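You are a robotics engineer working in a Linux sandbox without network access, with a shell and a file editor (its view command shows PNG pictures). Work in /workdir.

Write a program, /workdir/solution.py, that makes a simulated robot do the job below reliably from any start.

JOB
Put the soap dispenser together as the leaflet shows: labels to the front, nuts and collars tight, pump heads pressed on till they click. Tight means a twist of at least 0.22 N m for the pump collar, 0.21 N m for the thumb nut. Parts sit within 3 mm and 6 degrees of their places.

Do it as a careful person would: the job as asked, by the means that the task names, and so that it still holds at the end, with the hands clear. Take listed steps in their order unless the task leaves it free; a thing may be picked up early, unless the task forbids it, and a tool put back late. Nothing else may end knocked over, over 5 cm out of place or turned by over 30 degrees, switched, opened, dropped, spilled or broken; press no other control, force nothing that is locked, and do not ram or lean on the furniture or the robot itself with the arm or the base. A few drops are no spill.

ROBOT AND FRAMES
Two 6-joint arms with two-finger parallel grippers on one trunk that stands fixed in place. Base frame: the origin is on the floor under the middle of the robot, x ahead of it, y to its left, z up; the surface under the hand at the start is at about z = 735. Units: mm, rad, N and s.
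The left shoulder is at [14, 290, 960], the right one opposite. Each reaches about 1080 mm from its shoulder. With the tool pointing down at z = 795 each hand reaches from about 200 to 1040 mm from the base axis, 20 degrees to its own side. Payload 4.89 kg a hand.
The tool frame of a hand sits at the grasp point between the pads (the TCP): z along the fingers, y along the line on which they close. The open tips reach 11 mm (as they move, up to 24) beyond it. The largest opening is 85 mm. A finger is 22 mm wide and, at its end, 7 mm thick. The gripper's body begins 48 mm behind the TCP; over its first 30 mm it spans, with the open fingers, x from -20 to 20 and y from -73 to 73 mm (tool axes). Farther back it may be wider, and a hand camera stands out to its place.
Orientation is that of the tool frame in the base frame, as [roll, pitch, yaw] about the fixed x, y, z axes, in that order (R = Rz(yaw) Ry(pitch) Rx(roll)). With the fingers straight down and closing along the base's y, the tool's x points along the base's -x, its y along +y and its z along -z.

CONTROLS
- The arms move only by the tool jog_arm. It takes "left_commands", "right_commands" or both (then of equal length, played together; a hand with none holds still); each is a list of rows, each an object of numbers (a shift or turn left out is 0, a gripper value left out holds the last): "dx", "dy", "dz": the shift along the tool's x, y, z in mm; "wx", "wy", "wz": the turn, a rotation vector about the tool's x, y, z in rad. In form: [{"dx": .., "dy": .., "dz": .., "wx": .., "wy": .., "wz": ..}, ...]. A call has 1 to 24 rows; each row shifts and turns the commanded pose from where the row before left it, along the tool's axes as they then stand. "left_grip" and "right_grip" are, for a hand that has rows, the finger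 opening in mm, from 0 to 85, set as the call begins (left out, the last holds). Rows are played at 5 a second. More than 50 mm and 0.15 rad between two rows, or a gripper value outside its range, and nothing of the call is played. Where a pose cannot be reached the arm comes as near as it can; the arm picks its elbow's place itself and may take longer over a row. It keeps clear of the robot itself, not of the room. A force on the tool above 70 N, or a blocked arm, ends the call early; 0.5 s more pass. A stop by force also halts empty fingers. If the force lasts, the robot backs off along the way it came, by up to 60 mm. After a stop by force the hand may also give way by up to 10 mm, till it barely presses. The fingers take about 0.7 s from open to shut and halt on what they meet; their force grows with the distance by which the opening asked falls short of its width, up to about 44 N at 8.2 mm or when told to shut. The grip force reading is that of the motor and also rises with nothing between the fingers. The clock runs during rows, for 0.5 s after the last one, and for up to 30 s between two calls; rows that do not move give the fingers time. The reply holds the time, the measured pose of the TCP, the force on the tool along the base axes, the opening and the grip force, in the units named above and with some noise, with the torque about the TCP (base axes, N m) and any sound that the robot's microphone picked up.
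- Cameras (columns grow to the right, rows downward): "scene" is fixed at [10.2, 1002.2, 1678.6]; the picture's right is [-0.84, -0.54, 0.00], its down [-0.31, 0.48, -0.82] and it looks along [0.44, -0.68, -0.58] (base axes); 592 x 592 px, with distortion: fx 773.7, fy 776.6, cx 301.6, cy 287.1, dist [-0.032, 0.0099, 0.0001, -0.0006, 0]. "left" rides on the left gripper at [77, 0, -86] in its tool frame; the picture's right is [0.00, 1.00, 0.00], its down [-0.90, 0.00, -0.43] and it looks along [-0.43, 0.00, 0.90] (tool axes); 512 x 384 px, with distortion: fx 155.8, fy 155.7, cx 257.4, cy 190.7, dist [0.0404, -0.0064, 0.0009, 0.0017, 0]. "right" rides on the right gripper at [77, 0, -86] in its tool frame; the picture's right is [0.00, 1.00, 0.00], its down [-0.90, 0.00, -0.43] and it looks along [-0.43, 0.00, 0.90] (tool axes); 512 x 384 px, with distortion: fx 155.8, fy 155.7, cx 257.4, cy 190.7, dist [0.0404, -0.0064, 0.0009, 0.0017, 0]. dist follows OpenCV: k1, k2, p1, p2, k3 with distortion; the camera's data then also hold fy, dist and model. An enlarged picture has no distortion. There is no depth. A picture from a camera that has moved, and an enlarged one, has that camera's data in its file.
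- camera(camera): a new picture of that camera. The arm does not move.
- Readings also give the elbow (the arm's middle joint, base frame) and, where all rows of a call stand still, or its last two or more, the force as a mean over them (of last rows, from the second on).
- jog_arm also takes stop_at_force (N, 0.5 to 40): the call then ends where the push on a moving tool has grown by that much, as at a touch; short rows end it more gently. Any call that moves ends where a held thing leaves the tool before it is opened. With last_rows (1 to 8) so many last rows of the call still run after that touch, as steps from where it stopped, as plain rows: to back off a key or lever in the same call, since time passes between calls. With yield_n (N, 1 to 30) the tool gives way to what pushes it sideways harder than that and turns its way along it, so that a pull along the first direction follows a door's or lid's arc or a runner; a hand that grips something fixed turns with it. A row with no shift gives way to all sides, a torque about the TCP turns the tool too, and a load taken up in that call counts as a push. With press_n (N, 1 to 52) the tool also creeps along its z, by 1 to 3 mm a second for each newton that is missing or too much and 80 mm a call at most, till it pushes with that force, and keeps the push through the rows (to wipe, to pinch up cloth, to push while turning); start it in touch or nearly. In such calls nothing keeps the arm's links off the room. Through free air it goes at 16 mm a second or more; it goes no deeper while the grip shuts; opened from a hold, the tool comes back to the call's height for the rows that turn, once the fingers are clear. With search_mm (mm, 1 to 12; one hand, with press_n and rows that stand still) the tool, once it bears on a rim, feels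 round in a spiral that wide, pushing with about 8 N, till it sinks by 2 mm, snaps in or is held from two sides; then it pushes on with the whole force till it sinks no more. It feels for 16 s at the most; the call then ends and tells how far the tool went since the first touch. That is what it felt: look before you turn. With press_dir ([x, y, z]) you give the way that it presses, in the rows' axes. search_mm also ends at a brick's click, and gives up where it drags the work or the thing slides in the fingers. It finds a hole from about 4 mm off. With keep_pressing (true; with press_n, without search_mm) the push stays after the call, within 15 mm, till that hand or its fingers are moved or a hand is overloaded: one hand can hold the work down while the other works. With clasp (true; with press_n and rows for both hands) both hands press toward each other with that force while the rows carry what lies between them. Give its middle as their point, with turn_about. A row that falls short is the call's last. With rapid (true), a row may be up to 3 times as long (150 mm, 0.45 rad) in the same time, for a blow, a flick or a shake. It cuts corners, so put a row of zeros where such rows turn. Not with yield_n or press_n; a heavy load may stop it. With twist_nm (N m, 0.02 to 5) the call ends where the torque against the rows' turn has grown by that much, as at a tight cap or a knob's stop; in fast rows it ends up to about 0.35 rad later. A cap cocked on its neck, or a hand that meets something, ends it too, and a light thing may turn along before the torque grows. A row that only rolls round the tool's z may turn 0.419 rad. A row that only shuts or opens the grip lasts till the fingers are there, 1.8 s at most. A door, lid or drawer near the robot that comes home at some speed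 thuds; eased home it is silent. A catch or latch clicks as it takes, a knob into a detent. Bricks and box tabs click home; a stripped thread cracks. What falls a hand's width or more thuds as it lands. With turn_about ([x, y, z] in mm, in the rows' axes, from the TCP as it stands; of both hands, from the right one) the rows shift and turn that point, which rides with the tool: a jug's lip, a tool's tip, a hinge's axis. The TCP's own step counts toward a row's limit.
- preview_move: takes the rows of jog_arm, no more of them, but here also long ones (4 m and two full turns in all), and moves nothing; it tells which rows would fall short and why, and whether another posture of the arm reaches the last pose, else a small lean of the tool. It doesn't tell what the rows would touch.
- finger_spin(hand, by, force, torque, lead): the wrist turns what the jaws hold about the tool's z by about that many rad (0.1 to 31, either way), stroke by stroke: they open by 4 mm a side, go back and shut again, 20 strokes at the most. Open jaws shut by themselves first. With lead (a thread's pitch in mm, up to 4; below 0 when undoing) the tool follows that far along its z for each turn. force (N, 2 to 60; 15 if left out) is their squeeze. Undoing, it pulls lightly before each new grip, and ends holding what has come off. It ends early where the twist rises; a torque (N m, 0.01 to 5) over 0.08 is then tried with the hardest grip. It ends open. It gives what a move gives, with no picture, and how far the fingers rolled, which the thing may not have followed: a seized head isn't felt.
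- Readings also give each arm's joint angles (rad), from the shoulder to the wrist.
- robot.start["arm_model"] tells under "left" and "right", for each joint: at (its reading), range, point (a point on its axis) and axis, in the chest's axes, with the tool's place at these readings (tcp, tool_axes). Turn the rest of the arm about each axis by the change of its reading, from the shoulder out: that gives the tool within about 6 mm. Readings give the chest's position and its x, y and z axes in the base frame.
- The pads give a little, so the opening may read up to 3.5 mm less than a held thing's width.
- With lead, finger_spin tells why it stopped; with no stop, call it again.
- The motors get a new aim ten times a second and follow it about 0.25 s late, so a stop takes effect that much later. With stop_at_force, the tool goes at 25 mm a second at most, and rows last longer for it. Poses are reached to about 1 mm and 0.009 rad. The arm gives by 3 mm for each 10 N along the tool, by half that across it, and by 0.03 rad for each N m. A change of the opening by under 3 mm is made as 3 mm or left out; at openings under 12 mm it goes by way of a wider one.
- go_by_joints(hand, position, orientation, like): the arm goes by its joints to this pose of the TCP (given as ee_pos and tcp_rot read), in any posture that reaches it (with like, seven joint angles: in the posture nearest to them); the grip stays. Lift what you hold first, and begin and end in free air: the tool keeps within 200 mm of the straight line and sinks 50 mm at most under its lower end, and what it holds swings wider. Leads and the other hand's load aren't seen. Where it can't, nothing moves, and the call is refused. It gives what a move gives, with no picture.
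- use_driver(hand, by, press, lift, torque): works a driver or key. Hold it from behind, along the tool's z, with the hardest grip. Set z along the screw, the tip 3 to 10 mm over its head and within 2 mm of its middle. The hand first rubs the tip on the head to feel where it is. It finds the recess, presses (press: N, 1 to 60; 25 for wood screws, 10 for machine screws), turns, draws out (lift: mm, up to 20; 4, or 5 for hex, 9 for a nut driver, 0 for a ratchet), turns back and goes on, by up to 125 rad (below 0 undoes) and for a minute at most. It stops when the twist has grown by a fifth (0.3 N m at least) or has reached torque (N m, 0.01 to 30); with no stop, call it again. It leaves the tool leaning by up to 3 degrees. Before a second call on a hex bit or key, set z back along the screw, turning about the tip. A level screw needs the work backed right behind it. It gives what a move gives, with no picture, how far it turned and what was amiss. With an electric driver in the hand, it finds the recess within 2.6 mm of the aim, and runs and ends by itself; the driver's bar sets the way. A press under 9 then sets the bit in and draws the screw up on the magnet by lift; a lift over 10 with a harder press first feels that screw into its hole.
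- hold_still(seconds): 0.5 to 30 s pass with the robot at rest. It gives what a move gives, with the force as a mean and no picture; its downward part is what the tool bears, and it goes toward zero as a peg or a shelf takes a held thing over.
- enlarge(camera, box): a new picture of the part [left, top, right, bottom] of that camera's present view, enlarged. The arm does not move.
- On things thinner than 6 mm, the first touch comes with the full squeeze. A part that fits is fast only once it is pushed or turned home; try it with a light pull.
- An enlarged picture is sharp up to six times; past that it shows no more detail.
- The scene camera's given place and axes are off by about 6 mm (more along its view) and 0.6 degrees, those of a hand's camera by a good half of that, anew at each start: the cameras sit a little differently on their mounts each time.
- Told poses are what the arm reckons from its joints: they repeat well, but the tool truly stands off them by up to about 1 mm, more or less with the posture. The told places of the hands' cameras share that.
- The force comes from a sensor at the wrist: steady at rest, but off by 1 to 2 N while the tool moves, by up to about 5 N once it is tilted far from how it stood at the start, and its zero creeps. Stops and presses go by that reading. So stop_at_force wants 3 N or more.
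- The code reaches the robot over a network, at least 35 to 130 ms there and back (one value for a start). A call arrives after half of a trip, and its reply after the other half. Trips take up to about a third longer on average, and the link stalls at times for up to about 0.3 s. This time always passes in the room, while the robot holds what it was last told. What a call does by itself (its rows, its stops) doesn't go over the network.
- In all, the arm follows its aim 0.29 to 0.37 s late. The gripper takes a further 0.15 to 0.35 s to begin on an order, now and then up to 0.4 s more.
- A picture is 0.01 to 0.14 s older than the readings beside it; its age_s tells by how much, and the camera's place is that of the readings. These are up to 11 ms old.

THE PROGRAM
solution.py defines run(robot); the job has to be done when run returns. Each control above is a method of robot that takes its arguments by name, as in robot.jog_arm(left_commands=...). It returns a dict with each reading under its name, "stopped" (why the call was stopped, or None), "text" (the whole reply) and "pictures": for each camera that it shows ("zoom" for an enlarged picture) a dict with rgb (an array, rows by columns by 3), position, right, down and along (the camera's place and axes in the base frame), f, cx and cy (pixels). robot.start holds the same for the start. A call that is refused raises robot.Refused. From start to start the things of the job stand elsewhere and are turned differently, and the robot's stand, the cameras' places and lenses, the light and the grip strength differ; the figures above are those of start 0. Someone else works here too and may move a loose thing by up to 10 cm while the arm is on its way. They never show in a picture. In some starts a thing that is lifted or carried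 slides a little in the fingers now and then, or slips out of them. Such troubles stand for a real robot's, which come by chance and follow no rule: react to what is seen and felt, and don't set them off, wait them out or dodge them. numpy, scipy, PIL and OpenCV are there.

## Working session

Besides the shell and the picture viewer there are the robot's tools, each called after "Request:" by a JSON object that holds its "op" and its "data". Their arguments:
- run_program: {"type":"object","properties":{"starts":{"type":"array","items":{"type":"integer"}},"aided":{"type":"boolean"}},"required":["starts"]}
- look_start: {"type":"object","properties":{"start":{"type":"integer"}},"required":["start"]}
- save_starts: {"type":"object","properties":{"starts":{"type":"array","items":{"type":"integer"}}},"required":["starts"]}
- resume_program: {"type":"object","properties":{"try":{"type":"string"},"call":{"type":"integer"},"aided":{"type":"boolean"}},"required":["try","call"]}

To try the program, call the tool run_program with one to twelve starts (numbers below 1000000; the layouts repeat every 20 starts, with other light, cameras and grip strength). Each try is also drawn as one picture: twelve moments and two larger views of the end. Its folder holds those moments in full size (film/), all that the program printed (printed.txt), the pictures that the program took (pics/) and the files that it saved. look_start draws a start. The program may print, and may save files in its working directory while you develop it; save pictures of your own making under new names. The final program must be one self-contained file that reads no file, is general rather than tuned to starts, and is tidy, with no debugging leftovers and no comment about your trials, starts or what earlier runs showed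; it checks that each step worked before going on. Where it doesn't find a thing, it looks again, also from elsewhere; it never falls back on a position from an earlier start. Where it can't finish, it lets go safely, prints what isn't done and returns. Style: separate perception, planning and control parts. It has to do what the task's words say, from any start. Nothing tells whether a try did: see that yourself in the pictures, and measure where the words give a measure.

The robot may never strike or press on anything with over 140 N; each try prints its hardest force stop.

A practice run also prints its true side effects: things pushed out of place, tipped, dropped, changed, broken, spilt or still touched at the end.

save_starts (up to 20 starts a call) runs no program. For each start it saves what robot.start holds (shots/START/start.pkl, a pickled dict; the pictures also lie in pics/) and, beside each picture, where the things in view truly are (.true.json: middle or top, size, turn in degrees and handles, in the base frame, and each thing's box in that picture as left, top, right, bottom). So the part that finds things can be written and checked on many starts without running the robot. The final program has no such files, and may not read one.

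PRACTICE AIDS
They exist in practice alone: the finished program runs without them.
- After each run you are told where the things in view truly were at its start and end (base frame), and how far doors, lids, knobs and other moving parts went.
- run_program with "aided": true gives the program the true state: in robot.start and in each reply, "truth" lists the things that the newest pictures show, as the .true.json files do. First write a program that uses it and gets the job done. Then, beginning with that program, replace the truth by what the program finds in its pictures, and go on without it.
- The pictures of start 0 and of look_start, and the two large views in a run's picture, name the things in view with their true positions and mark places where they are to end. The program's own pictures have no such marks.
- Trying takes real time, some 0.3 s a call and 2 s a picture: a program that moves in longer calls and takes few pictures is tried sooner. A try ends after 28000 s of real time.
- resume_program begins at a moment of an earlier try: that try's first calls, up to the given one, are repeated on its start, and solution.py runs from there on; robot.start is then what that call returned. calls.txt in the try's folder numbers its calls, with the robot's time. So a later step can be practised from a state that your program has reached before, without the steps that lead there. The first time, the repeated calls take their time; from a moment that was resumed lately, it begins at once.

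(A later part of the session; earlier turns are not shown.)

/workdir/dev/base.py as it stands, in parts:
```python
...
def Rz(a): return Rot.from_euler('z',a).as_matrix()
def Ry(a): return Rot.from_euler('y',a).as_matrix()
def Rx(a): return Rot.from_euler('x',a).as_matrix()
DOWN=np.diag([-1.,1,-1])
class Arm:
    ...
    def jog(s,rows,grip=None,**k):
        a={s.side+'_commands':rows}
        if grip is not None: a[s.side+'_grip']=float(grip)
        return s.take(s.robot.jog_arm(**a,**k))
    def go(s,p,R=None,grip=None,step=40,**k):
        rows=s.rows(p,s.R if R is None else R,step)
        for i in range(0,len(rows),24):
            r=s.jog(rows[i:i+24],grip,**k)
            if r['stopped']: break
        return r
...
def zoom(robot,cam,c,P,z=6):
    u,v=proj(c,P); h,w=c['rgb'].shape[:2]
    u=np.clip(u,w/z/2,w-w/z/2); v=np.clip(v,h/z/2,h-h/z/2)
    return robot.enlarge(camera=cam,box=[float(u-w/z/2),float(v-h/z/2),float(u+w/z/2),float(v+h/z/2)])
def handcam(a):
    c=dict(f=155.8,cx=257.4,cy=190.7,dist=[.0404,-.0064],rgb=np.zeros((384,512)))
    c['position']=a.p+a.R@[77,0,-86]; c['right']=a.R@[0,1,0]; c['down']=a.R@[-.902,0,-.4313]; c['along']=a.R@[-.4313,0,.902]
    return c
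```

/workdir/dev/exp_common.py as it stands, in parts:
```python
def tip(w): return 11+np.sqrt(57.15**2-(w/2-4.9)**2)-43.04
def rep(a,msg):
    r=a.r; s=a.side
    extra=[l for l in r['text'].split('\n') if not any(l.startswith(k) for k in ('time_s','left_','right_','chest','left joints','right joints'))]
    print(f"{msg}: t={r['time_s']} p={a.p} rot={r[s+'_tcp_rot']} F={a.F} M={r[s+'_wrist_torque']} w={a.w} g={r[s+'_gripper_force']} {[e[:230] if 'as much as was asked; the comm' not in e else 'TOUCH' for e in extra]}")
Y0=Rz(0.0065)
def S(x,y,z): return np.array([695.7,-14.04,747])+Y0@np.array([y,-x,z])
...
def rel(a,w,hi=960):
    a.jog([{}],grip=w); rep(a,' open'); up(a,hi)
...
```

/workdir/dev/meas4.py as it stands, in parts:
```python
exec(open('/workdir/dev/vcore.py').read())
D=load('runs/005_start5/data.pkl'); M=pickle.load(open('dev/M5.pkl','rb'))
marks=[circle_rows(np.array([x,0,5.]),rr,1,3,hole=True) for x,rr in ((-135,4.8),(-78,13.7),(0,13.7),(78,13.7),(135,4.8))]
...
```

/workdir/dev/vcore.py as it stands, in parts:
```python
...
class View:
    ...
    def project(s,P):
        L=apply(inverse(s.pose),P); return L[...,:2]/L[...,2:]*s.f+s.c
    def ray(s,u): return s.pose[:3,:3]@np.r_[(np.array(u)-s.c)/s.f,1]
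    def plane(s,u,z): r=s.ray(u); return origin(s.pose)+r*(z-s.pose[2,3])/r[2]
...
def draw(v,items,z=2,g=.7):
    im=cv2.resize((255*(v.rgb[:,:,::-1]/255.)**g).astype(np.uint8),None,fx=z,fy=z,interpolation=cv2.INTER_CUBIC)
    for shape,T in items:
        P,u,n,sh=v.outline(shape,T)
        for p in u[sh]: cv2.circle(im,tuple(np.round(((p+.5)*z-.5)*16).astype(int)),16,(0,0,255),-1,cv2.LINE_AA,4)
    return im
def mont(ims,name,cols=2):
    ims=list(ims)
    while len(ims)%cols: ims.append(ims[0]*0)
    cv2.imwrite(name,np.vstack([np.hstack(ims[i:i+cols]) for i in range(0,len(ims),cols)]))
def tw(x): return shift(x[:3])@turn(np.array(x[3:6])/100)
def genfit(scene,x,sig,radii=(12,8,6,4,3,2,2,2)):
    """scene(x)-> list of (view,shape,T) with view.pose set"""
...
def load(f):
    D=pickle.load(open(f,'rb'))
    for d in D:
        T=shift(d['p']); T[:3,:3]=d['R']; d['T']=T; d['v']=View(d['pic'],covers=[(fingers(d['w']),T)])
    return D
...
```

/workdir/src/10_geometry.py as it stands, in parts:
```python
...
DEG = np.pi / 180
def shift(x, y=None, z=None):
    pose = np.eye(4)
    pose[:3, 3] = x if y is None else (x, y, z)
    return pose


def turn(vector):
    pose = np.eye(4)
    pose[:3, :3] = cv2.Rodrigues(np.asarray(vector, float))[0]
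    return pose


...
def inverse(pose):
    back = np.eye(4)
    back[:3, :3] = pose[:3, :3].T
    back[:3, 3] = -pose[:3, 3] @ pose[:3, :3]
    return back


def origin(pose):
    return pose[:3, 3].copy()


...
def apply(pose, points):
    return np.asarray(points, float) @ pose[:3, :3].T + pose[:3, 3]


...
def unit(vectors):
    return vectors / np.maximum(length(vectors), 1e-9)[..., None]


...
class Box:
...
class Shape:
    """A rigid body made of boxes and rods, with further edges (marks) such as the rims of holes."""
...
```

View /workdir/viz/a.png

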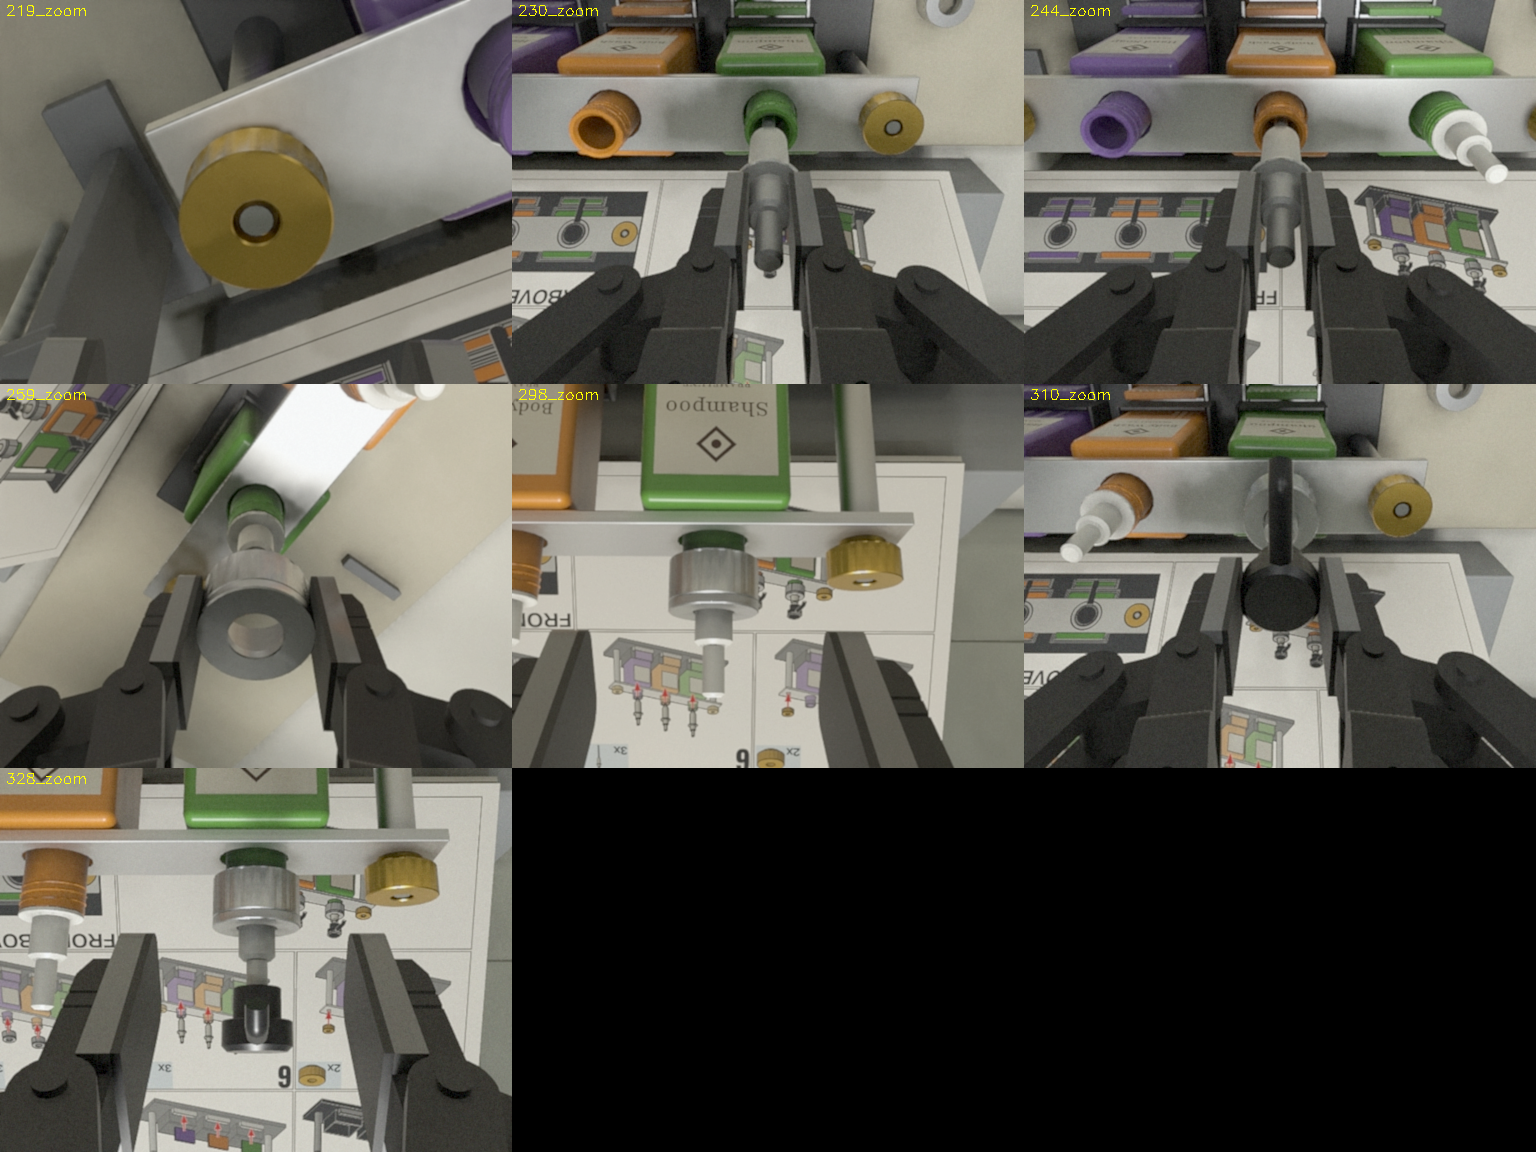

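```bash
cd /workdir; tail -7 runs/011_start5/calls.txt; cat dev/base.py dev/exp_common.py > solution.py; cat >> solution.py <<'E'
def run(robot):
    L=Arm(robot,'left'); R=Arm(robot,'right'); D=Y0@DOWN
    R.go(S(-78,0,260),D,grip=40); R.go(S(-78,0,173+10+tip(26)),D,step=10); R.jog([{}],grip=0)
    for i in range(16):
        R.jog([dict(dz=2)]); rep(R,'press')
        if R.F[2]>55: break
    print(R.r.keys())
    R.jog([dict(dz=-2)]*10); rep(R,'back')
    for i in range(4):
        R.jog([dict(dz=-1.5)]); rep(R,'pull')
        if R.F[2]<-4: break
    rel(R,38,1000); R.go(S(-78,-120,200),Ry(-.8)@DOWN); r=zoom(robot,'right',handcam(R),S(-78,0,160),4); r=robot.camera(camera='right')
    for t in r['truth']:
        if t['centre'][2]>900: print(t)
    c=robot.camera(camera='scene')['pictures']['scene']
    R.go([480,-100,900],DOWN); L.go([350,450,850],DOWN); E=[]
    for yaw,w in ((0.37,85),(0.37-1.57,85),(0.37-1.57,40),(0.37-1.57,8)):
        R.go([520,-100,850],Rz(0.37)@Rx(0.5)@Rz(yaw-.37)@DOWN,grip=w); R.jog([{}]*4)
        r=zoom(robot,'scene',c,R.p+R.R@[0,0,-120],2.4); E.append(dict(p=R.p,R=R.R,w=R.w,pic=r['pictures']['zoom']))
    pickle.dump(E,open('data.pkl','wb'))
    print('.'*2500)
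E
```

```text
280 619.3 s jog_arm
281 620.2 s jog_arm
282 622.0 s jog_arm
283 623.1 s jog_arm
284 625.4 s jog_arm
285 625.5 s enlarge
286 625.6 s camera
```

Request:
{"op": "resume_program", "data": {"try": "runs/011_start5", "call": 286, "aided": true}}

```text
start 5: the program ran to its end; ended at 679 s after 43 calls; force stops 0; side effects: none; picture: runs/012_start5/film.png
truly, at the start (base frame, mm): dispenser stand middle [691.0, -14.0, 816.0], turned -90.0 degrees; green dispenser bottle middle [699.0, 280.0, 813.0], turned -15.0 degrees; dip pump middle [732.0, -239.0, 828.0], turned -90.0 degrees; green name tag middle [553.0, -390.0, 764.0], turned -90.0 degrees; orange dispenser bottle middle [738.0, 356.0, 813.0], turned 2.0 degrees; dip pump middle [733.0, -314.0, 828.0], turned -90.0 degrees; orange name tag middle [552.0, -240.0, 764.0], turned -90.0 degrees; purple dispenser bottle middle [725.0, 199.0, 813.0], turned -90.0 degrees; dip pump middle [733.0, -389.0, 828.0], turned -90.0 degrees; purple name tag middle [553.0, -315.0, 764.0], turned -90.0 degrees; lock bar middle [551.0, -15.0, 759.0], turned -90.0 degrees; pump collar middle [634.0, 284.0, 757.0], turned -90.0 degrees; pump head middle [632.0, -239.0, 758.0], turned -90.0 degrees; pump collar middle [648.0, 381.0, 757.0], turned -5.0 degrees; pump head middle [632.0, -314.0, 758.0], turned -90.0 degrees; pump collar middle [654.0, 188.0, 757.0], turned 134.0 degrees
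truly, at the end (base frame, mm): dispenser stand middle [691.0, -14.0, 816.0], turned -90.0 degrees; green dispenser bottle middle [695.0, 64.0, 825.0], turned -90.0 degrees; dip pump middle [695.0, 64.0, 851.0], turned -92.0 degrees; green name tag middle [657.0, 64.0, 776.0], turned -89.0 degrees; orange dispenser bottle middle [697.0, -14.0, 825.0], turned -90.0 degrees; dip pump middle [696.0, -14.0, 851.0], turned -90.0 degrees; orange name tag middle [657.0, -14.0, 776.0], turned -89.0 degrees; purple dispenser bottle middle [696.0, -92.0, 825.0], turned -90.0 degrees; dip pump middle [733.0, -389.0, 828.0], turned -90.0 degrees; purple name tag middle [658.0, -92.0, 776.0], turned -90.0 degrees; lock bar middle [697.0, -14.0, 867.0], turned -90.0 degrees; pump collar middle [695.0, 64.0, 889.0], turned -67.0 degrees; pump head middle [632.0, -239.0, 758.0], turned -90.0 degrees; pump collar middle [648.0, 381.0, 757.0], turned -5.0 degrees; pump head middle [680.0, 67.0, 928.0], turned -102.0 degrees; pump collar middle [654.0, 188.0, 757.0], turned 134.0 degrees
..............................................................................................................................................................................................................................................................................................................................................................................................................................................................................................................................................................................................................................................................................................................................................................................................................................................................................................................................................................................................................................................................................................................................................................................................................................................................................................................................................................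.....................................................................................................................................................................................................................................................................................................................................................................................................................................................................................................................................................................................................................................................................................................................................................................................................................................................................................................................................................................................................................................................................................................................................................................................................................................
```

```bash
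cd /workdir; sed 's/rot=[^F]*//' runs/012_start5/printed.txt | cut -c1-620 | grep -v "^ up\|^ at\|^ open\|^ lifted\|^\.\.\." | head -75; cat > dev/meas5.py <<'E'
exec(open('/workdir/dev/vcore.py').read())
D=load('runs/012_start5/data.pkl'); ims=[]
for k,d in enumerate(D):
    a,z=np.meshgrid(np.arange(-130,130,.55),np.arange(-310,50,.55))
    P=np.dstack([a*(k==0),a*(k>0),z]); u=d['v'].project(apply(d['T'],P)).astype(np.float32)
    im=cv2.remap((255*(d['v'].rgb[:,:,::-1]/255.)**.55).astype(np.uint8),u,None,cv2.INTER_CUBIC)
    for g in range(-120,121,20):
        for h in range(-300,50,20): cv2.circle(im,(int((g+130)/.55),int((h+310)/.55)),2 if g==0 or h%100==0 else 1,(0,0,255),-1)
    ims.append(im)
mont(ims,'viz/a.png',4)
E
python3 dev/meas5.py
```

```text
press: t=633.2 p=[696.1  63.4 953.3] F=[ 0.3 -0.6  3.7] M=[0.04, 0.08, -0.01] w=25.2 g=36.8 []
press: t=634.1 p=[696.2  63.6 953.2] F=[ 0.  -0.7  7.5] M=[0.0, 0.12, 0.0] w=25.2 g=37.1 []
press: t=635.0 p=[696.3  63.7 953.2] F=[-0.5 -1.  11.2] M=[-0.02, 0.14, 0.0] w=25.2 g=36.9 []
press: t=635.9 p=[696.1  63.5 953.1] F=[ 0.2 -0.8 14.8] M=[0.07, 0.12, 0.0] w=25.2 g=36.6 []
press: t=636.8 p=[696.3  63.7 953.1] F=[-0.2 -0.9 18.5] M=[0.03, 0.1, 0.0] w=25.2 g=37.0 []
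press: t=637.7 p=[696.2  63.6 953. ] F=[-0.2 -0.7 21.9] M=[0.03, 0.11, -0.01] w=25.2 g=36.7 []
press: t=638.6 p=[696.2  63.7 953. ] F=[-0.4 -1.  25.9] M=[0.06, 0.09, -0.01] w=25.2 g=36.6 []
press: t=639.5 p=[696.3  63.8 952.9] F=[-0.6 -1.  29.2] M=[0.03, 0.09, -0.01] w=25.2 g=36.6 []
press: t=640.4 p=[696.6  64.  949.4] F=[-0.2 -0.4 25.8] M=[-0.03, 0.03, -0.01] w=25.2 g=36.5 ['heard: snap']
press: t=641.2 p=[696.7  64.  949.3] F=[-0.5 -0.9 29.2] M=[-0.04, 0.14, 0.0] w=25.2 g=36.9 []
press: t=642.1 p=[696.8  64.2 949.3] F=[-1.1 -1.2 32.8] M=[-0.02, 0.13, 0.0] w=25.2 g=37.1 []
press: t=643.0 p=[697.1  64.4 949. ] F=[-1.2 -1.4 35.6] M=[-0.02, 0.14, 0.01] w=25.2 g=36.7 []
press: t=643.9 p=[697.3  64.5 947.6] F=[-1.9 -1.2 36.5] M=[-0.03, 0.09, 0.0] w=25.2 g=36.8 []
press: t=644.8 p=[697.3  64.3 946.1] F=[-1.  -0.5 37. ] M=[-0.02, 0.07, 0.0] w=25.2 g=37.1 []
press: t=645.7 p=[697.4  64.3 944. ] F=[-0.6 -0.5 36.6] M=[0.02, 0.07, 0.0] w=25.2 g=36.6 []
press: t=646.6 p=[697.4  64.5 941.7] F=[-0.5 -0.2 37. ] M=[-0.01, 0.07, 0.0] w=25.2 g=37.2 []
dict_keys(['stopped', 'text', 'time_s', 'left_ee_pos', 'left_tcp_rot', 'left_contact_force', 'left_wrist_torque', 'left_grip_width', 'left_gripper_force', 'left_joint angles', 'left_elbow', 'right_ee_pos', 'right_tcp_rot', 'right_contact_force', 'right_wrist_torque', 'right_grip_width', 'right_gripper_force', 'right_joint angles', 'right_elbow', "right joints allow a turn about the tool's z of", 'chest position', 'chest axes', 'truth', 'pictures'])
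back: t=649.3 p=[695.8  63.6 942.2] F=[0.9 0.6 2.2] M=[0.05, -0.05, 0.0] w=25.2 g=37.2 []
pull: t=650.2 p=[695.8  63.6 942.3] F=[0.3 0.4 0.3] M=[0.0, -0.03, 0.0] w=25.2 g=36.9 []
pull: t=651.1 p=[695.7  63.4 943.3] F=[ 0.1  0.  -0.2] M=[0.02, 0.0, -0.02] w=25.2 g=36.9 []
pull: t=652.8 p=[695.6  63.4 943.4] F=[-0.3 -0.1 -4.7] M=[0.02, 0.02, -0.02] w=25.2 g=36.3 []
{'name': 'pump head', 'centre': [680.0, 67.0, 928.0], 'size': [26.0, 56.0, 23.0], 'yaw': -102.0, 'tilt': 1, 'foot_top_z': [916.0, 940.0]}
```

View /workdir/viz/a.png

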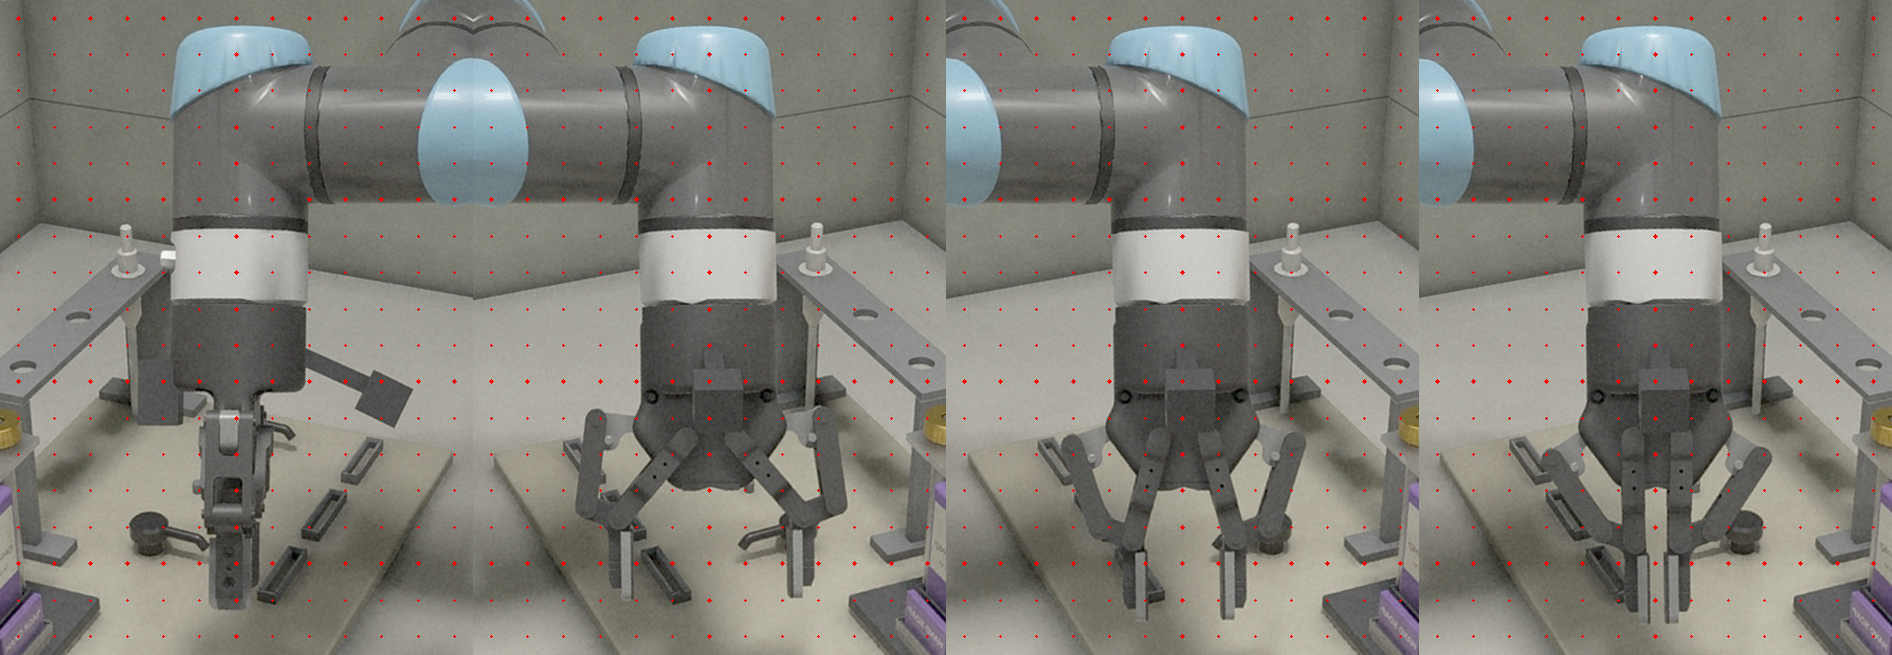

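```bash
cd /workdir; cat > dev/meas6.py <<'E'
exec(open('/workdir/dev/vcore.py').read())
D=load('runs/005_start5/data.pkl'); M=pickle.load(open('dev/M5.pkl','rb'))
for d in D: d['v'].pose=d['v'].told@M[d['side']]
B=shift(550.9,-15.1,746.5)@turn((-90*DEG+.0068)*Z); Bi=inverse(B)
def tri(*obs):
    A=np.zeros((3,3));b=np.zeros(3)
    for i,u in obs:
        v=D[i]['v']; r=unit(v.ray(u)); Q=np.eye(3)-np.outer(r,r); A+=Q; b+=Q@origin(v.pose)
    return apply(Bi,np.linalg.solve(A,b))
print('leaflet',tri((53,(377,84)),(55,(437,87))),tri((53,(374,285)),(55,(416,286))),tri((53,(103,287)),(55,(142,286))))
pl=lambda i,u,z:apply(Bi,D[i]['v'].plane(u,z))
print('board',pl(51,(116,96),747),pl(51,(473,96),747),pl(41,(141,112),747),pl(0,(250,96),747),pl(46,(220,336),747),pl(32,(250,56),747),pl(28,(342,50),747),pl(26,(440,238),747))
print('rack top',[pl(47,u,869.5) for u in ((152,151),(363,151),(352,186),(161,186))])
print('rack foot',[pl(50,u,753) for u in ((80,58),(116,58),(398,58),(435,58))], [pl(16,u,753) for u in ((93,187),(143,186),(155,335))])
print('easel base',pl(12,(250,336),747),pl(12,(250,365),785),pl(22,(250,226),790),pl(26,(255,270),790),pl(26,(368,316),790))
print('table back',pl(44,(256,300),735),pl(50,(170,189),735),pl(25,(440,255),735))
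print('rest',pl(0,(283,141),757),pl(0,(297,141),757),pl(0,(295,232),757))
print('holder',pl(42,(107,123),754),pl(42,(405,123),754),pl(42,(116,112),747),pl(43,(172,138),754),pl(43,(172,125),747))
def furn(bw,y0,y1,rx,ry,rl,rw,rt,lx,lt,lw):
    return Shape([Box((0,(y0+y1)/2,-6),(bw,y1-y0,12),2),Box((rx,ry,123-rt/2),(rl,rw,rt))]+[Box((rx+s*lx,ry,62),(lt,lw,110)) for s in (-1,1)],6)
ids=[0,3,16,32,41,44,47,48,49,50,51,55]
def scene(x):
    s=furn(*x[6:]); return [(D[i]['v'],s,B@tw(x[:6])) for i in ids]
x,sd,q=genfit(scene,[0]*6+[836,-58,218,300,180,210,40,5,100,10,40],[3,.01,.01,.01,.01,.01]+[5]*11,(12,12,8,8,6,4,3,2,2)); print(x,q)
S=scene(x); mont([draw(v,[(s,T)],1) for v,s,T in [S[ids.index(i)] for i in (16,47,50,51)]],'viz/a.png',4)
E
python3 dev/meas6.py; python3 - <<'E'
import pickle,numpy as np
for i in range(20):
    s=pickle.load(open(f'/workdir/shots/{i}/start.pkl','rb')); print(i,s['left_ee_pos'],s['left_tcp_rot'],s['right_ee_pos'],s['right_tcp_rot'],s['chest position'])
E
```

```text
leaflet [-211.37  222.42   52.55] [-210.24  366.56  313.1 ] [210.42 367.78 313.64]
board [427.21 -69.57   0.5 ] [-437.34  -61.96    0.5 ] [417.04 -56.76   0.5 ] [-85.74 -56.16   0.5 ] [316.53 221.48   0.5 ] [-295.59  -55.16    0.5 ] [-420.77  -57.09    0.5 ] [-301.32  223.73    0.5 ]
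rack top [array([409.85, 159.08, 123.  ]), array([188.11, 159.52, 123.  ]), array([189.03, 199.82, 123.  ]), array([411.31, 199.46, 123.  ])]
rack foot [array([414.72, 141.35,   6.5 ]), array([391.27, 141.41,   6.5 ]), array([208.97, 141.91,   6.5 ]), array([185.23, 141.98,   6.5 ])] [array([208.38, 140.23,   6.5 ]), array([184.51, 139.7 ,   6.5 ]), array([184.49, 216.07,   6.5 ])]
easel base [  4.92 220.35   0.5 ] [  4.3  219.58  38.5 ] [  6.79 243.59  43.5 ] [-211.45  223.06   43.5 ] [-261.32  244.86   43.5 ]
table back [301.16 347.12 -11.5 ] [420.   438.66 -11.5 ] [-693.28  448.78  -11.5 ]
rest [-105.81  -31.12   10.5 ] [-114.35  -31.09   10.5 ] [-115.38   29.21   10.5 ]
holder [327.06  -6.1    7.5 ] [272.81  -6.31   7.5 ] [326.38  -6.22   0.5 ] [326.71  -8.43   7.5 ] [327.16  -6.5    0.5 ]
[  1.07   0.    -0.    -0.     0.     0.   842.53 -54.52 224.36 299.16 179.71 221.16  39.75   6.31  98.55  23.01  39.11] [0.23, 0.34, 0.62, 0.93, 0.23, 0.14, 0.55, 0.85, 0.35, 0.49, 0.37, 0.5]
0 [550.8, 104.7, 1026.1] [-3.141, 0.0, -3.142] [480.4, -371.3, 1070.2] [-3.14, 0.003, -3.138] [0.0, -0.0, 959.9]
1 [618.2, 201.5, 1033.0] [-3.141, 0.0, -3.142] [534.4, -358.9, 1022.4] [3.141, 0.0, -3.142] [-0.0, 0.1, 960.1]
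2 [542.5, 141.7, 1035.4] [3.142, -0.002, -3.142] [505.4, -241.7, 1029.0] [3.14, 0.0, -3.14] [0.1, -0.1, 960.0]
3 [546.8, 124.3, 1062.4] [-3.141, 0.002, -3.14] [640.2, -368.9, 1098.6] [-3.138, 0.0, -3.14] [0.1, -0.1, 960.1]
4 [521.4, 206.0, 1109.3] [3.141, 0.0, -3.142] [623.0, -288.1, 1040.7] [-3.142, 0.0, -3.142] [-0.2, 0.1, 960.0]
5 [552.7, 92.4, 1077.5] [3.141, 0.0, -3.141] [637.5, -433.6, 1094.6] [-3.142, 0.0, 3.141] [-0.0, 0.0, 960.1]
6 [546.9, 122.2, 1090.6] [-3.141, -0.002, -3.14] [688.3, -366.1, 1023.8] [-3.14, 0.0, -3.14] [-0.1, 0.0, 959.9]
7 [579.0, 154.3, 1093.6] [3.141, 0.0, 3.142] [585.3, -391.9, 1039.9] [-3.14, 0.0, -3.141] [-0.1, 0.0, 959.9]
8 [652.2, 286.0, 1042.2] [-3.14, -0.002, -3.14] [577.9, -281.6, 1060.7] [3.141, 0.0, -3.141] [-0.1, -0.0, 960.0]
9 [521.9, 204.2, 1107.9] [-3.141, 0.0, 3.142] [558.8, -322.0, 1077.0] [-3.142, 0.0, 3.141] [-0.2, -0.0, 960.0]
10 [607.3, 200.8, 1097.7] [-3.141, 0.0, -3.14] [648.9, -442.4, 1064.8] [3.141, 0.0, 3.142] [0.2, 0.1, 959.9]
11 [551.3, 103.6, 1090.1] [-3.14, 0.0, -3.14] [573.4, -403.6, 1117.8] [-3.141, 0.001, -3.14] [-0.1, -0.1, 960.0]
12 [537.2, 160.4, 1046.6] [3.141, 0.0, -3.14] [619.5, -343.2, 1056.8] [3.141, 0.0, 3.141] [0.1, 0.0, 960.1]
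13 [541.9, 144.6, 1059.8] [-3.141, 0.0, -3.14] [706.6, -350.0, 1019.6] [-3.138, 0.0, -3.14] [0.1, -0.2, 960.1]
14 [654.0, 248.5, 1070.1] [3.142, 0.0, -3.142] [536.5, -162.3, 1050.7] [-3.141, 0.0, -3.142] [-0.1, 0.0, 960.1]
15 [522.2, 202.3, 1015.4] [-3.141, 0.0, -3.141] [519.5, -292.2, 1057.4] [-3.142, 0.0, 3.141] [-0.2, -0.0, 960.1]
16 [585.3, 245.4, 1049.4] [-3.142, 0.0, -3.141] [556.3, -356.0, 1050.7] [3.141, 0.0, -3.141] [0.1, -0.1, 960.0]
17 [537.4, 159.0, 1023.9] [-3.141, 0.0, -3.14] [663.9, -454.3, 1049.2] [-3.142, 0.0, 3.141] [-0.1, -0.2, 960.0]
18 [548.0, 118.2, 1085.1] [-3.142, -0.002, -3.14] [511.8, -326.2, 1115.3] [-3.142, -0.002, -3.142] [0.1, -0.0, 959.9]
19 [611.1, 297.8, 1091.9] [3.142, 0.002, 3.141] [497.0, -259.0, 1072.8] [3.141, 0.0, 3.142] [-0.1, -0.1, 960.1]
```

View /workdir/viz/a.png

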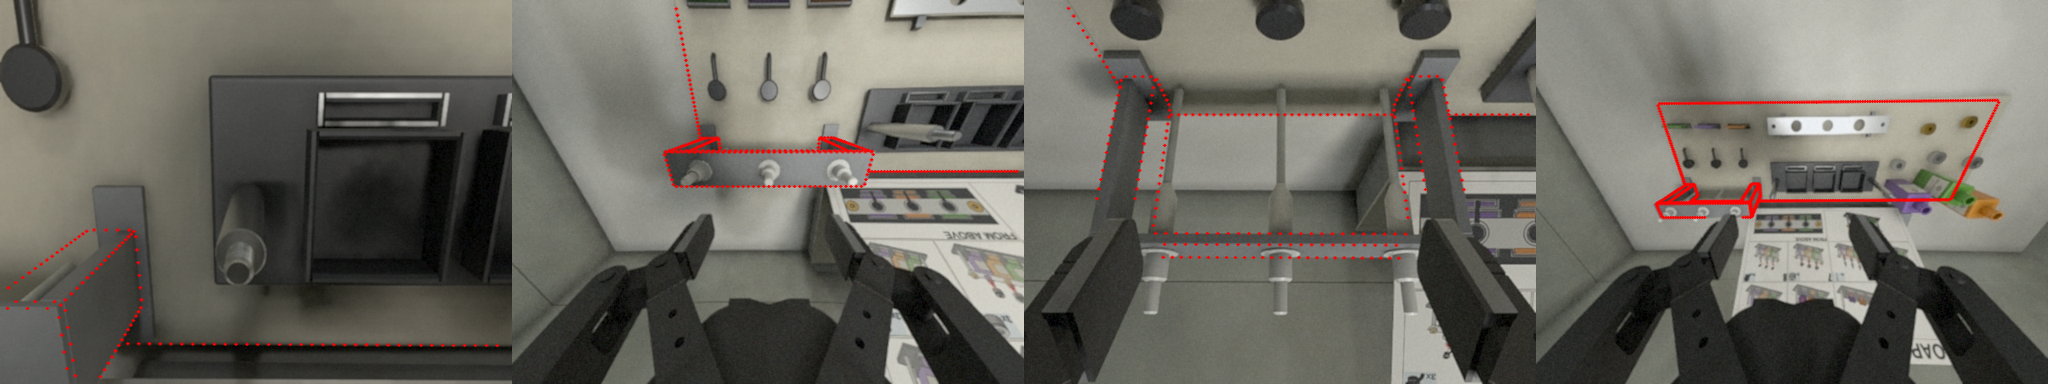

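```bash
cd /workdir; cat dev/base.py > solution.py; cat >> solution.py <<'E'
def run(robot):
    t0=time.time()
    seen={(t['name'],tuple(t['centre'])):t for t in robot.start['truth']}
    g=lambda n:[t for t in seen.values() if n in t['name']]
    bar=np.array(g('bar')[0]['centre']); Yb=Rz(np.radians(g('bar')[0]['yaw']+90)); D=[]
    def Bp(x,y,z): return bar*[1,1,0]+[0,0,747]+Yb@[y,-x,z]
    def snap(a,tag,P,z):
        r=zoom(robot,a.side,handcam(a),P,z)
        for t in r['truth']: seen[(t['name'],tuple(t['centre']))]=t
        D.append(dict(tag=tag,side=a.side,p=a.p,R=a.R,w=a.w,pic=r['pictures']['zoom'],P=P))
    def view(a,P,R,d,al=(-.45,0,.9)):
        al=R@np.array(al)/np.linalg.norm(al)
        a.go(P-al*d-R@[77,0,-86],R); a.jog([{}])
    L=Arm(robot,'left'); Rr=Arm(robot,'right')
    for a,s in ((L,1),(Rr,-1)):
        a.go([600,s*260,1130],Ry(-.15)@DOWN); a.jog([{}])
    for a,s in ((L,1),(Rr,-1)):
        snap(a,'first',[640,s*260,747],1); snap(a,'first2',[620,0,747],2.2)
    Rr.go([400,-450,1080],DOWN)
    for a,s in ((L,1),(Rr,-1)):
        for x,yaw,tx,ty,al,z in ((60,0,0,0,(-.5,-.35*s,.87),2),(50,1.6,0,0,(-.55,.25,.83),2.2),(-20,0,0,0,(-.5,.35*s,.87),2),(50,-1.6,0,0,(-.55,.25,.83),2.2),(50,0,.55*s,0,(-.5,0,.87),2.2),(20,0,0,-.65,(-.5,0,.87),2.2)):
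            P=Bp(-s*x,0,15); view(a,P,Rz(yaw)@Rx(-tx)@Ry(ty)@DOWN,260,al); snap(a,'cal',P,z)
        a.go([a.p[0],a.p[1],1060],DOWN)
        for x,y in (((-330,-30),(-380,170),(0,100)) if s==1 else ((280,80),)):
            P=Bp(x,y,0); view(a,P,DOWN,430,(-.22,0,.975)); snap(a,'survey',P,2)
        for n in (('stand','bottle','collar','nut') if s==1 else ('tag','head','dip')):
            for t in g(n)[:3 if n not in ('tag','dip') else 1]:
                P=np.array(t['centre'])+[0,0,50*(n=='dip')-40*(n=='stand')]; far=np.hypot(P[0]-60,P[1]-420*s)>780
                view(a,P,Ry(-.2*far)@DOWN,(1060-P[2])/.95,(-.35,0,.94)); snap(a,t['name'],P,dict(stand=2.2,bottle=3.5).get(n,6))
        a.go([a.p[0],a.p[1],1060],DOWN); a.go([400,450*s,1080],DOWN)
    pickle.dump(D,open('data.pkl','wb')); pickle.dump(list(seen.values()),open('truth.pkl','wb'))
    print(len(seen),time.time()-t0,t0)
E
```

```text
(no output)
```

Request:
{"op": "run_program", "data": {"starts": [100,101,108,110,114,115], "aided": true}}

```text
start 100: the program ran to its end; ended at 116 s after 96 calls; force stops 0; side effects: none; picture: runs/013_start100/film.png
truly, at the start (base frame, mm): dispenser stand middle [658.0, -78.0, 816.0], turned -90.0 degrees; green dispenser bottle middle [712.0, 221.0, 813.0], turned -94.0 degrees; dip pump middle [699.0, -302.0, 828.0], turned -90.0 degrees; green name tag middle [520.0, -453.0, 764.0], turned -90.0 degrees; orange dispenser bottle middle [574.0, 428.0, 762.0], turned 161.0 degrees; dip pump middle [700.0, -377.0, 828.0], turned -90.0 degrees; orange name tag middle [519.0, -303.0, 764.0], turned -90.0 degrees; purple dispenser bottle middle [661.0, 424.0, 762.0], turned 2.0 degrees; dip pump middle [700.0, -452.0, 828.0], turned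 -90.0 degrees; purple name tag middle [520.0, -378.0, 764.0], turned -90.0 degrees; lock bar middle [518.0, -78.0, 759.0], turned -90.0 degrees; pump collar middle [602.0, 220.0, 757.0], turned -90.0 degrees; pump head middle [599.0, -303.0, 758.0], turned -90.0 degrees; pump collar middle [602.0, 305.0, 757.0], turned -90.0 degrees; pump head middle [599.0, -378.0, 758.0], turned -90.0 degrees; pump collar middle [602.0, 135.0, 757.0], turned -90.0 degrees
truly, at the end (base frame, mm): dispenser stand middle [658.0, -78.0, 816.0], turned -90.0 degrees; green dispenser bottle middle [712.0, 221.0, 813.0], turned -94.0 degrees; dip pump middle [699.0, -302.0, 828.0], turned -90.0 degrees; green name tag middle [520.0, -453.0, 764.0], turned -90.0 degrees; orange dispenser bottle middle [574.0, 428.0, 762.0], turned 161.0 degrees; dip pump middle [700.0, -377.0, 828.0], turned -90.0 degrees; orange name tag middle [519.0, -303.0, 764.0], turned -90.0 degrees; purple dispenser bottle middle [661.0, 424.0, 762.0], turned 2.0 degrees; dip pump middle [700.0, -452.0, 828.0], turned -90.0 degrees; purple name tag middle [520.0, -378.0, 764.0], turned -90.0 degrees; lock bar middle [518.0, -78.0, 759.0], turned -90.0 degrees; pump collar middle [602.0, 220.0, 757.0], turned -90.0 degrees; pump head middle [599.0, -303.0, 758.0], turned -90.0 degrees; pump collar middle [602.0, 305.0, 757.0], turned -90.0 degrees; pump head middle [599.0, -378.0, 758.0], turned -90.0 degrees; pump collar middle [602.0, 135.0, 757.0], turned -90.0 degrees
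16 74.19372344017029 1798966924.5771937

start 101: the program ran to its end; ended at 119 s after 99 calls; force stops 0; side effects: none; picture: runs/013_start101/film.png
truly, at the start (base frame, mm): dispenser stand middle [750.0, 28.0, 816.0], turned 92.0 degrees; green dispenser bottle middle [623.0, 511.0, 762.0], turned -63.0 degrees; dip pump middle [840.0, -207.0, 828.0], turned -90.0 degrees; green name tag middle [660.0, -357.0, 764.0], turned -90.0 degrees; orange dispenser bottle middle [861.0, 339.0, 813.0], turned -128.0 degrees; dip pump middle [840.0, -282.0, 828.0], turned -90.0 degrees; orange name tag middle [660.0, -207.0, 764.0], turned -90.0 degrees; purple dispenser bottle middle [516.0, 310.0, 762.0], turned -176.0 degrees; dip pump middle [840.0, -357.0, 828.0], turned -90.0 degrees; purple name tag middle [660.0, -282.0, 764.0], turned -90.0 degrees; lock bar middle [660.0, 18.0, 759.0], turned -90.0 degrees; pump collar middle [745.0, 316.0, 757.0], turned -90.0 degrees; pump head middle [739.0, -207.0, 758.0], turned -90.0 degrees; pump collar middle [745.0, 401.0, 757.0], turned -90.0 degrees; pump head middle [739.0, -282.0, 758.0], turned -90.0 degrees; pump collar middle [745.0, 231.0, 757.0], turned -90.0 degrees
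truly, at the end (base frame, mm): dispenser stand middle [765.0, 50.0, 816.0], turned 98.0 degrees; green dispenser bottle middle [623.0, 511.0, 762.0], turned -63.0 degrees; dip pump middle [840.0, -206.0, 828.0], turned -90.0 degrees; green name tag middle [660.0, -356.0, 764.0], turned -90.0 degrees; orange dispenser bottle middle [861.0, 340.0, 813.0], turned -128.0 degrees; dip pump middle [840.0, -281.0, 828.0], turned -90.0 degrees; orange name tag middle [660.0, -206.0, 764.0], turned -90.0 degrees; purple dispenser bottle middle [516.0, 310.0, 762.0], turned -176.0 degrees; dip pump middle [840.0, -356.0, 828.0], turned -90.0 degrees; purple name tag middle [660.0, -281.0, 764.0], turned -90.0 degrees; lock bar middle [660.0, 19.0, 759.0], turned -90.0 degrees; pump collar middle [745.0, 317.0, 757.0], turned -90.0 degrees; pump head middle [740.0, -206.0, 758.0], turned -90.0 degrees; pump collar middle [745.0, 402.0, 757.0], turned -90.0 degrees; pump head middle [740.0, -281.0, 758.0], turned -90.0 degrees; pump collar middle [745.0, 232.0, 757.0], turned -90.0 degrees
31 82.20374298095703 1798966913.0329685

start 108: the program ran to its end; ended at 116 s after 96 calls; force stops 0; side effects: none; picture: runs/013_start108/film.png
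truly, at the start (base frame, mm): dispenser stand middle [693.0, 59.0, 816.0], turned -91.0 degrees; green dispenser bottle middle [723.0, 281.0, 813.0], turned -153.0 degrees; dip pump middle [727.0, -167.0, 828.0], turned -91.0 degrees; green name tag middle [543.0, -312.0, 764.0], turned -91.0 degrees; orange dispenser bottle middle [863.0, 445.0, 762.0], turned -162.0 degrees; dip pump middle [725.0, -242.0, 828.0], turned -91.0 degrees; orange name tag middle [547.0, -162.0, 764.0], turned -91.0 degrees; purple dispenser bottle middle [429.0, 512.0, 762.0], turned -19.0 degrees; dip pump middle [723.0, -317.0, 828.0], turned -91.0 degrees; purple name tag middle [545.0, -237.0, 764.0], turned -91.0 degrees; lock bar middle [553.0, 63.0, 759.0], turned -91.0 degrees; pump collar middle [631.0, 347.0, 757.0], turned 57.0 degrees; pump head middle [626.0, -164.0, 758.0], turned -91.0 degrees; pump collar middle [629.0, 444.0, 757.0], turned -122.0 degrees; pump head middle [625.0, -239.0, 758.0], turned -91.0 degrees; pump collar middle [643.0, 273.0, 757.0], turned -91.0 degrees
truly, at the end (base frame, mm): dispenser stand middle [693.0, 59.0, 816.0], turned -91.0 degrees; green dispenser bottle middle [723.0, 281.0, 813.0], turned -153.0 degrees; dip pump middle [727.0, -167.0, 828.0], turned -91.0 degrees; green name tag middle [543.0, -312.0, 764.0], turned -91.0 degrees; orange dispenser bottle middle [863.0, 445.0, 762.0], turned -162.0 degrees; dip pump middle [725.0, -242.0, 828.0], turned -91.0 degrees; orange name tag middle [547.0, -162.0, 764.0], turned -91.0 degrees; purple dispenser bottle middle [429.0, 512.0, 762.0], turned -19.0 degrees; dip pump middle [723.0, -317.0, 828.0], turned -91.0 degrees; purple name tag middle [545.0, -237.0, 764.0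], turned -91.0 degrees; lock bar middle [553.0, 63.0, 759.0], turned -91.0 degrees; pump collar middle [631.0, 347.0, 757.0], turned 57.0 degrees; pump head middle [626.0, -164.0, 758.0], turned -91.0 degrees; pump collar middle [629.0, 444.0, 757.0], turned -122.0 degrees; pump head middle [625.0, -239.0, 758.0], turned -91.0 degrees; pump collar middle [643.0, 273.0, 757.0], turned -91.0 degrees
16 75.1101746559143 1798966913.0118992

start 110: the program ran to its end; ended at 122 s after 96 calls; force stops 0; side effects: none; picture: runs/013_start110/film.png
truly, at the start (base frame, mm): dispenser stand middle [660.0, -18.0, 816.0], turned -93.0 degrees; green dispenser bottle middle [675.0, 217.0, 813.0], turned -4.0 degrees; dip pump middle [690.0, -245.0, 828.0], turned -93.0 degrees; green name tag middle [503.0, -386.0, 764.0], turned -93.0 degrees; orange dispenser bottle middle [690.0, 357.0, 813.0], turned -125.0 degrees; dip pump middle [686.0, -320.0, 828.0], turned -93.0 degrees; orange name tag middle [510.0, -237.0, 764.0], turned -93.0 degrees; purple dispenser bottle middle [527.0, 401.0, 813.0], turned -130.0 degrees; dip pump middle [683.0, -395.0, 828.0], turned -93.0 degrees; purple name tag middle [507.0, -311.0, 764.0], turned -93.0 degrees; lock bar middle [520.0, -12.0, 759.0], turned -93.0 degrees; pump collar middle [619.0, 282.0, 757.0], turned -93.0 degrees; pump head middle [589.0, -240.0, 758.0], turned -93.0 degrees; pump collar middle [617.0, 385.0, 757.0], turned -61.0 degrees; pump head middle [586.0, -315.0, 758.0], turned -93.0 degrees; pump collar middle [615.0, 197.0, 757.0], turned -93.0 degrees
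truly, at the end (base frame, mm): dispenser stand middle [660.0, -18.0, 816.0], turned -93.0 degrees; green dispenser bottle middle [675.0, 217.0, 813.0], turned -4.0 degrees; dip pump middle [690.0, -245.0, 828.0], turned -93.0 degrees; green name tag middle [503.0, -386.0, 764.0], turned -93.0 degrees; orange dispenser bottle middle [690.0, 357.0, 813.0], turned -125.0 degrees; dip pump middle [686.0, -320.0, 828.0], turned -93.0 degrees; orange name tag middle [510.0, -237.0, 764.0], turned -93.0 degrees; purple dispenser bottle middle [527.0, 401.0, 813.0], turned -130.0 degrees; dip pump middle [683.0, -395.0, 828.0], turned -93.0 degrees; purple name tag middle [507.0, -311.0, 764.0], turned -93.0 degrees; lock bar middle [520.0, -12.0, 759.0], turned -93.0 degrees; pump collar middle [619.0, 282.0, 757.0], turned -93.0 degrees; pump head middle [589.0, -240.0, 758.0], turned -93.0 degrees; pump collar middle [617.0, 385.0, 757.0], turned -61.0 degrees; pump head middle [586.0, -315.0, 758.0], turned -93.0 degrees; pump collar middle [615.0, 197.0, 757.0], turned -93.0 degrees
16 76.33327674865723 1798966924.0769587

start 114: the program ran to its end; ended at 115 s after 96 calls; force stops 0; side effects: none; picture: runs/013_start114/film.png
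truly, at the start (base frame, mm): dispenser stand middle [792.0, 137.0, 816.0], turned -88.0 degrees; green dispenser bottle middle [596.0, 534.0, 813.0], turned -95.0 degrees; dip pump middle [838.0, -86.0, 828.0], turned -88.0 degrees; green name tag middle [663.0, -242.0, 764.0], turned -88.0 degrees; orange dispenser bottle middle [843.0, 530.0, 813.0], turned 25.0 degrees; dip pump middle [841.0, -161.0, 828.0], turned -88.0 degrees; orange name tag middle [659.0, -92.0, 764.0], turned -88.0 degrees; purple dispenser bottle middle [820.0, 351.0, 813.0], turned -88.0 degrees; dip pump middle [843.0, -236.0, 828.0], turned -88.0 degrees; purple name tag middle [661.0, -167.0, 764.0], turned -88.0 degrees; lock bar middle [652.0, 133.0, 759.0], turned -88.0 degrees; pump collar middle [727.0, 434.0, 757.0], turned -88.0 degrees; pump head middle [738.0, -89.0, 758.0], turned -88.0 degrees; pump collar middle [725.0, 518.0, 757.0], turned -88.0 degrees; pump head middle [740.0, -164.0, 758.0], turned -88.0 degrees; pump collar middle [739.0, 355.0, 757.0], turned -35.0 degrees
truly, at the end (base frame, mm): dispenser stand middle [792.0, 137.0, 816.0], turned -88.0 degrees; green dispenser bottle middle [596.0, 534.0, 813.0], turned -95.0 degrees; dip pump middle [838.0, -86.0, 828.0], turned -88.0 degrees; green name tag middle [663.0, -242.0, 764.0], turned -88.0 degrees; orange dispenser bottle middle [843.0, 530.0, 813.0], turned 25.0 degrees; dip pump middle [841.0, -161.0, 828.0], turned -88.0 degrees; orange name tag middle [659.0, -92.0, 764.0], turned -88.0 degrees; purple dispenser bottle middle [820.0, 351.0, 813.0], turned -88.0 degrees; dip pump middle [843.0, -236.0, 828.0], turned -88.0 degrees; purple name tag middle [661.0, -167.0, 764.0], turned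 -88.0 degrees; lock bar middle [652.0, 133.0, 759.0], turned -88.0 degrees; pump collar middle [727.0, 434.0, 757.0], turned -88.0 degrees; pump head middle [738.0, -89.0, 758.0], turned -88.0 degrees; pump collar middle [725.0, 518.0, 757.0], turned -88.0 degrees; pump head middle [740.0, -164.0, 758.0], turned -88.0 degrees; pump collar middle [739.0, 355.0, 757.0], turned -35.0 degrees
16 74.63585448265076 1798966911.8311374

start 115: the program ran to its end; ended at 115 s after 96 calls; force stops 0; side effects: none; picture: runs/013_start115/film.png
truly, at the start (base frame, mm): dispenser stand middle [716.0, 65.0, 816.0], turned -93.0 degrees; green dispenser bottle middle [907.0, 452.0, 762.0], turned -13.0 degrees; dip pump middle [746.0, -161.0, 828.0], turned -93.0 degrees; green name tag middle [559.0, -303.0, 764.0], turned -93.0 degrees; orange dispenser bottle middle [546.0, 482.0, 813.0], turned -68.0 degrees; dip pump middle [742.0, -236.0, 828.0], turned -93.0 degrees; orange name tag middle [566.0, -153.0, 764.0], turned -93.0 degrees; purple dispenser bottle middle [749.0, 274.0, 813.0], turned 92.0 degrees; dip pump middle [739.0, -311.0, 828.0], turned -93.0 degrees; purple name tag middle [562.0, -228.0, 764.0], turned -93.0 degrees; lock bar middle [576.0, 71.0, 759.0], turned -93.0 degrees; pump collar middle [674.0, 365.0, 757.0], turned -93.0 degrees; pump head middle [645.0, -157.0, 758.0], turned -93.0 degrees; pump collar middle [678.0, 450.0, 757.0], turned -93.0 degrees; pump head middle [642.0, -232.0, 758.0], turned -93.0 degrees; pump collar middle [670.0, 280.0, 757.0], turned -93.0 degrees
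truly, at the end (base frame, mm): dispenser stand middle [716.0, 65.0, 816.0], turned -93.0 degrees; green dispenser bottle middle [907.0, 452.0, 762.0], turned -13.0 degrees; dip pump middle [746.0, -161.0, 828.0], turned -93.0 degrees; green name tag middle [559.0, -303.0, 764.0], turned -93.0 degrees; orange dispenser bottle middle [546.0, 482.0, 813.0], turned -68.0 degrees; dip pump middle [742.0, -236.0, 828.0], turned -93.0 degrees; orange name tag middle [566.0, -153.0, 764.0], turned -93.0 degrees; purple dispenser bottle middle [749.0, 274.0, 813.0], turned 92.0 degrees; dip pump middle [739.0, -311.0, 828.0], turned -93.0 degrees; purple name tag middle [562.0, -228.0, 764.0], turned -93.0 degrees; lock bar middle [576.0, 71.0, 759.0], turned -93.0 degrees; pump collar middle [674.0, 365.0, 757.0], turned -93.0 degrees; pump head middle [645.0, -157.0, 758.0], turned -93.0 degrees; pump collar middle [678.0, 450.0, 757.0], turned -93.0 degrees; pump head middle [642.0, -232.0, 758.0], turned -93.0 degrees; pump collar middle [670.0, 280.0, 757.0], turned -93.0 degrees
16 74.23888826370239 1798966911.9563153
```

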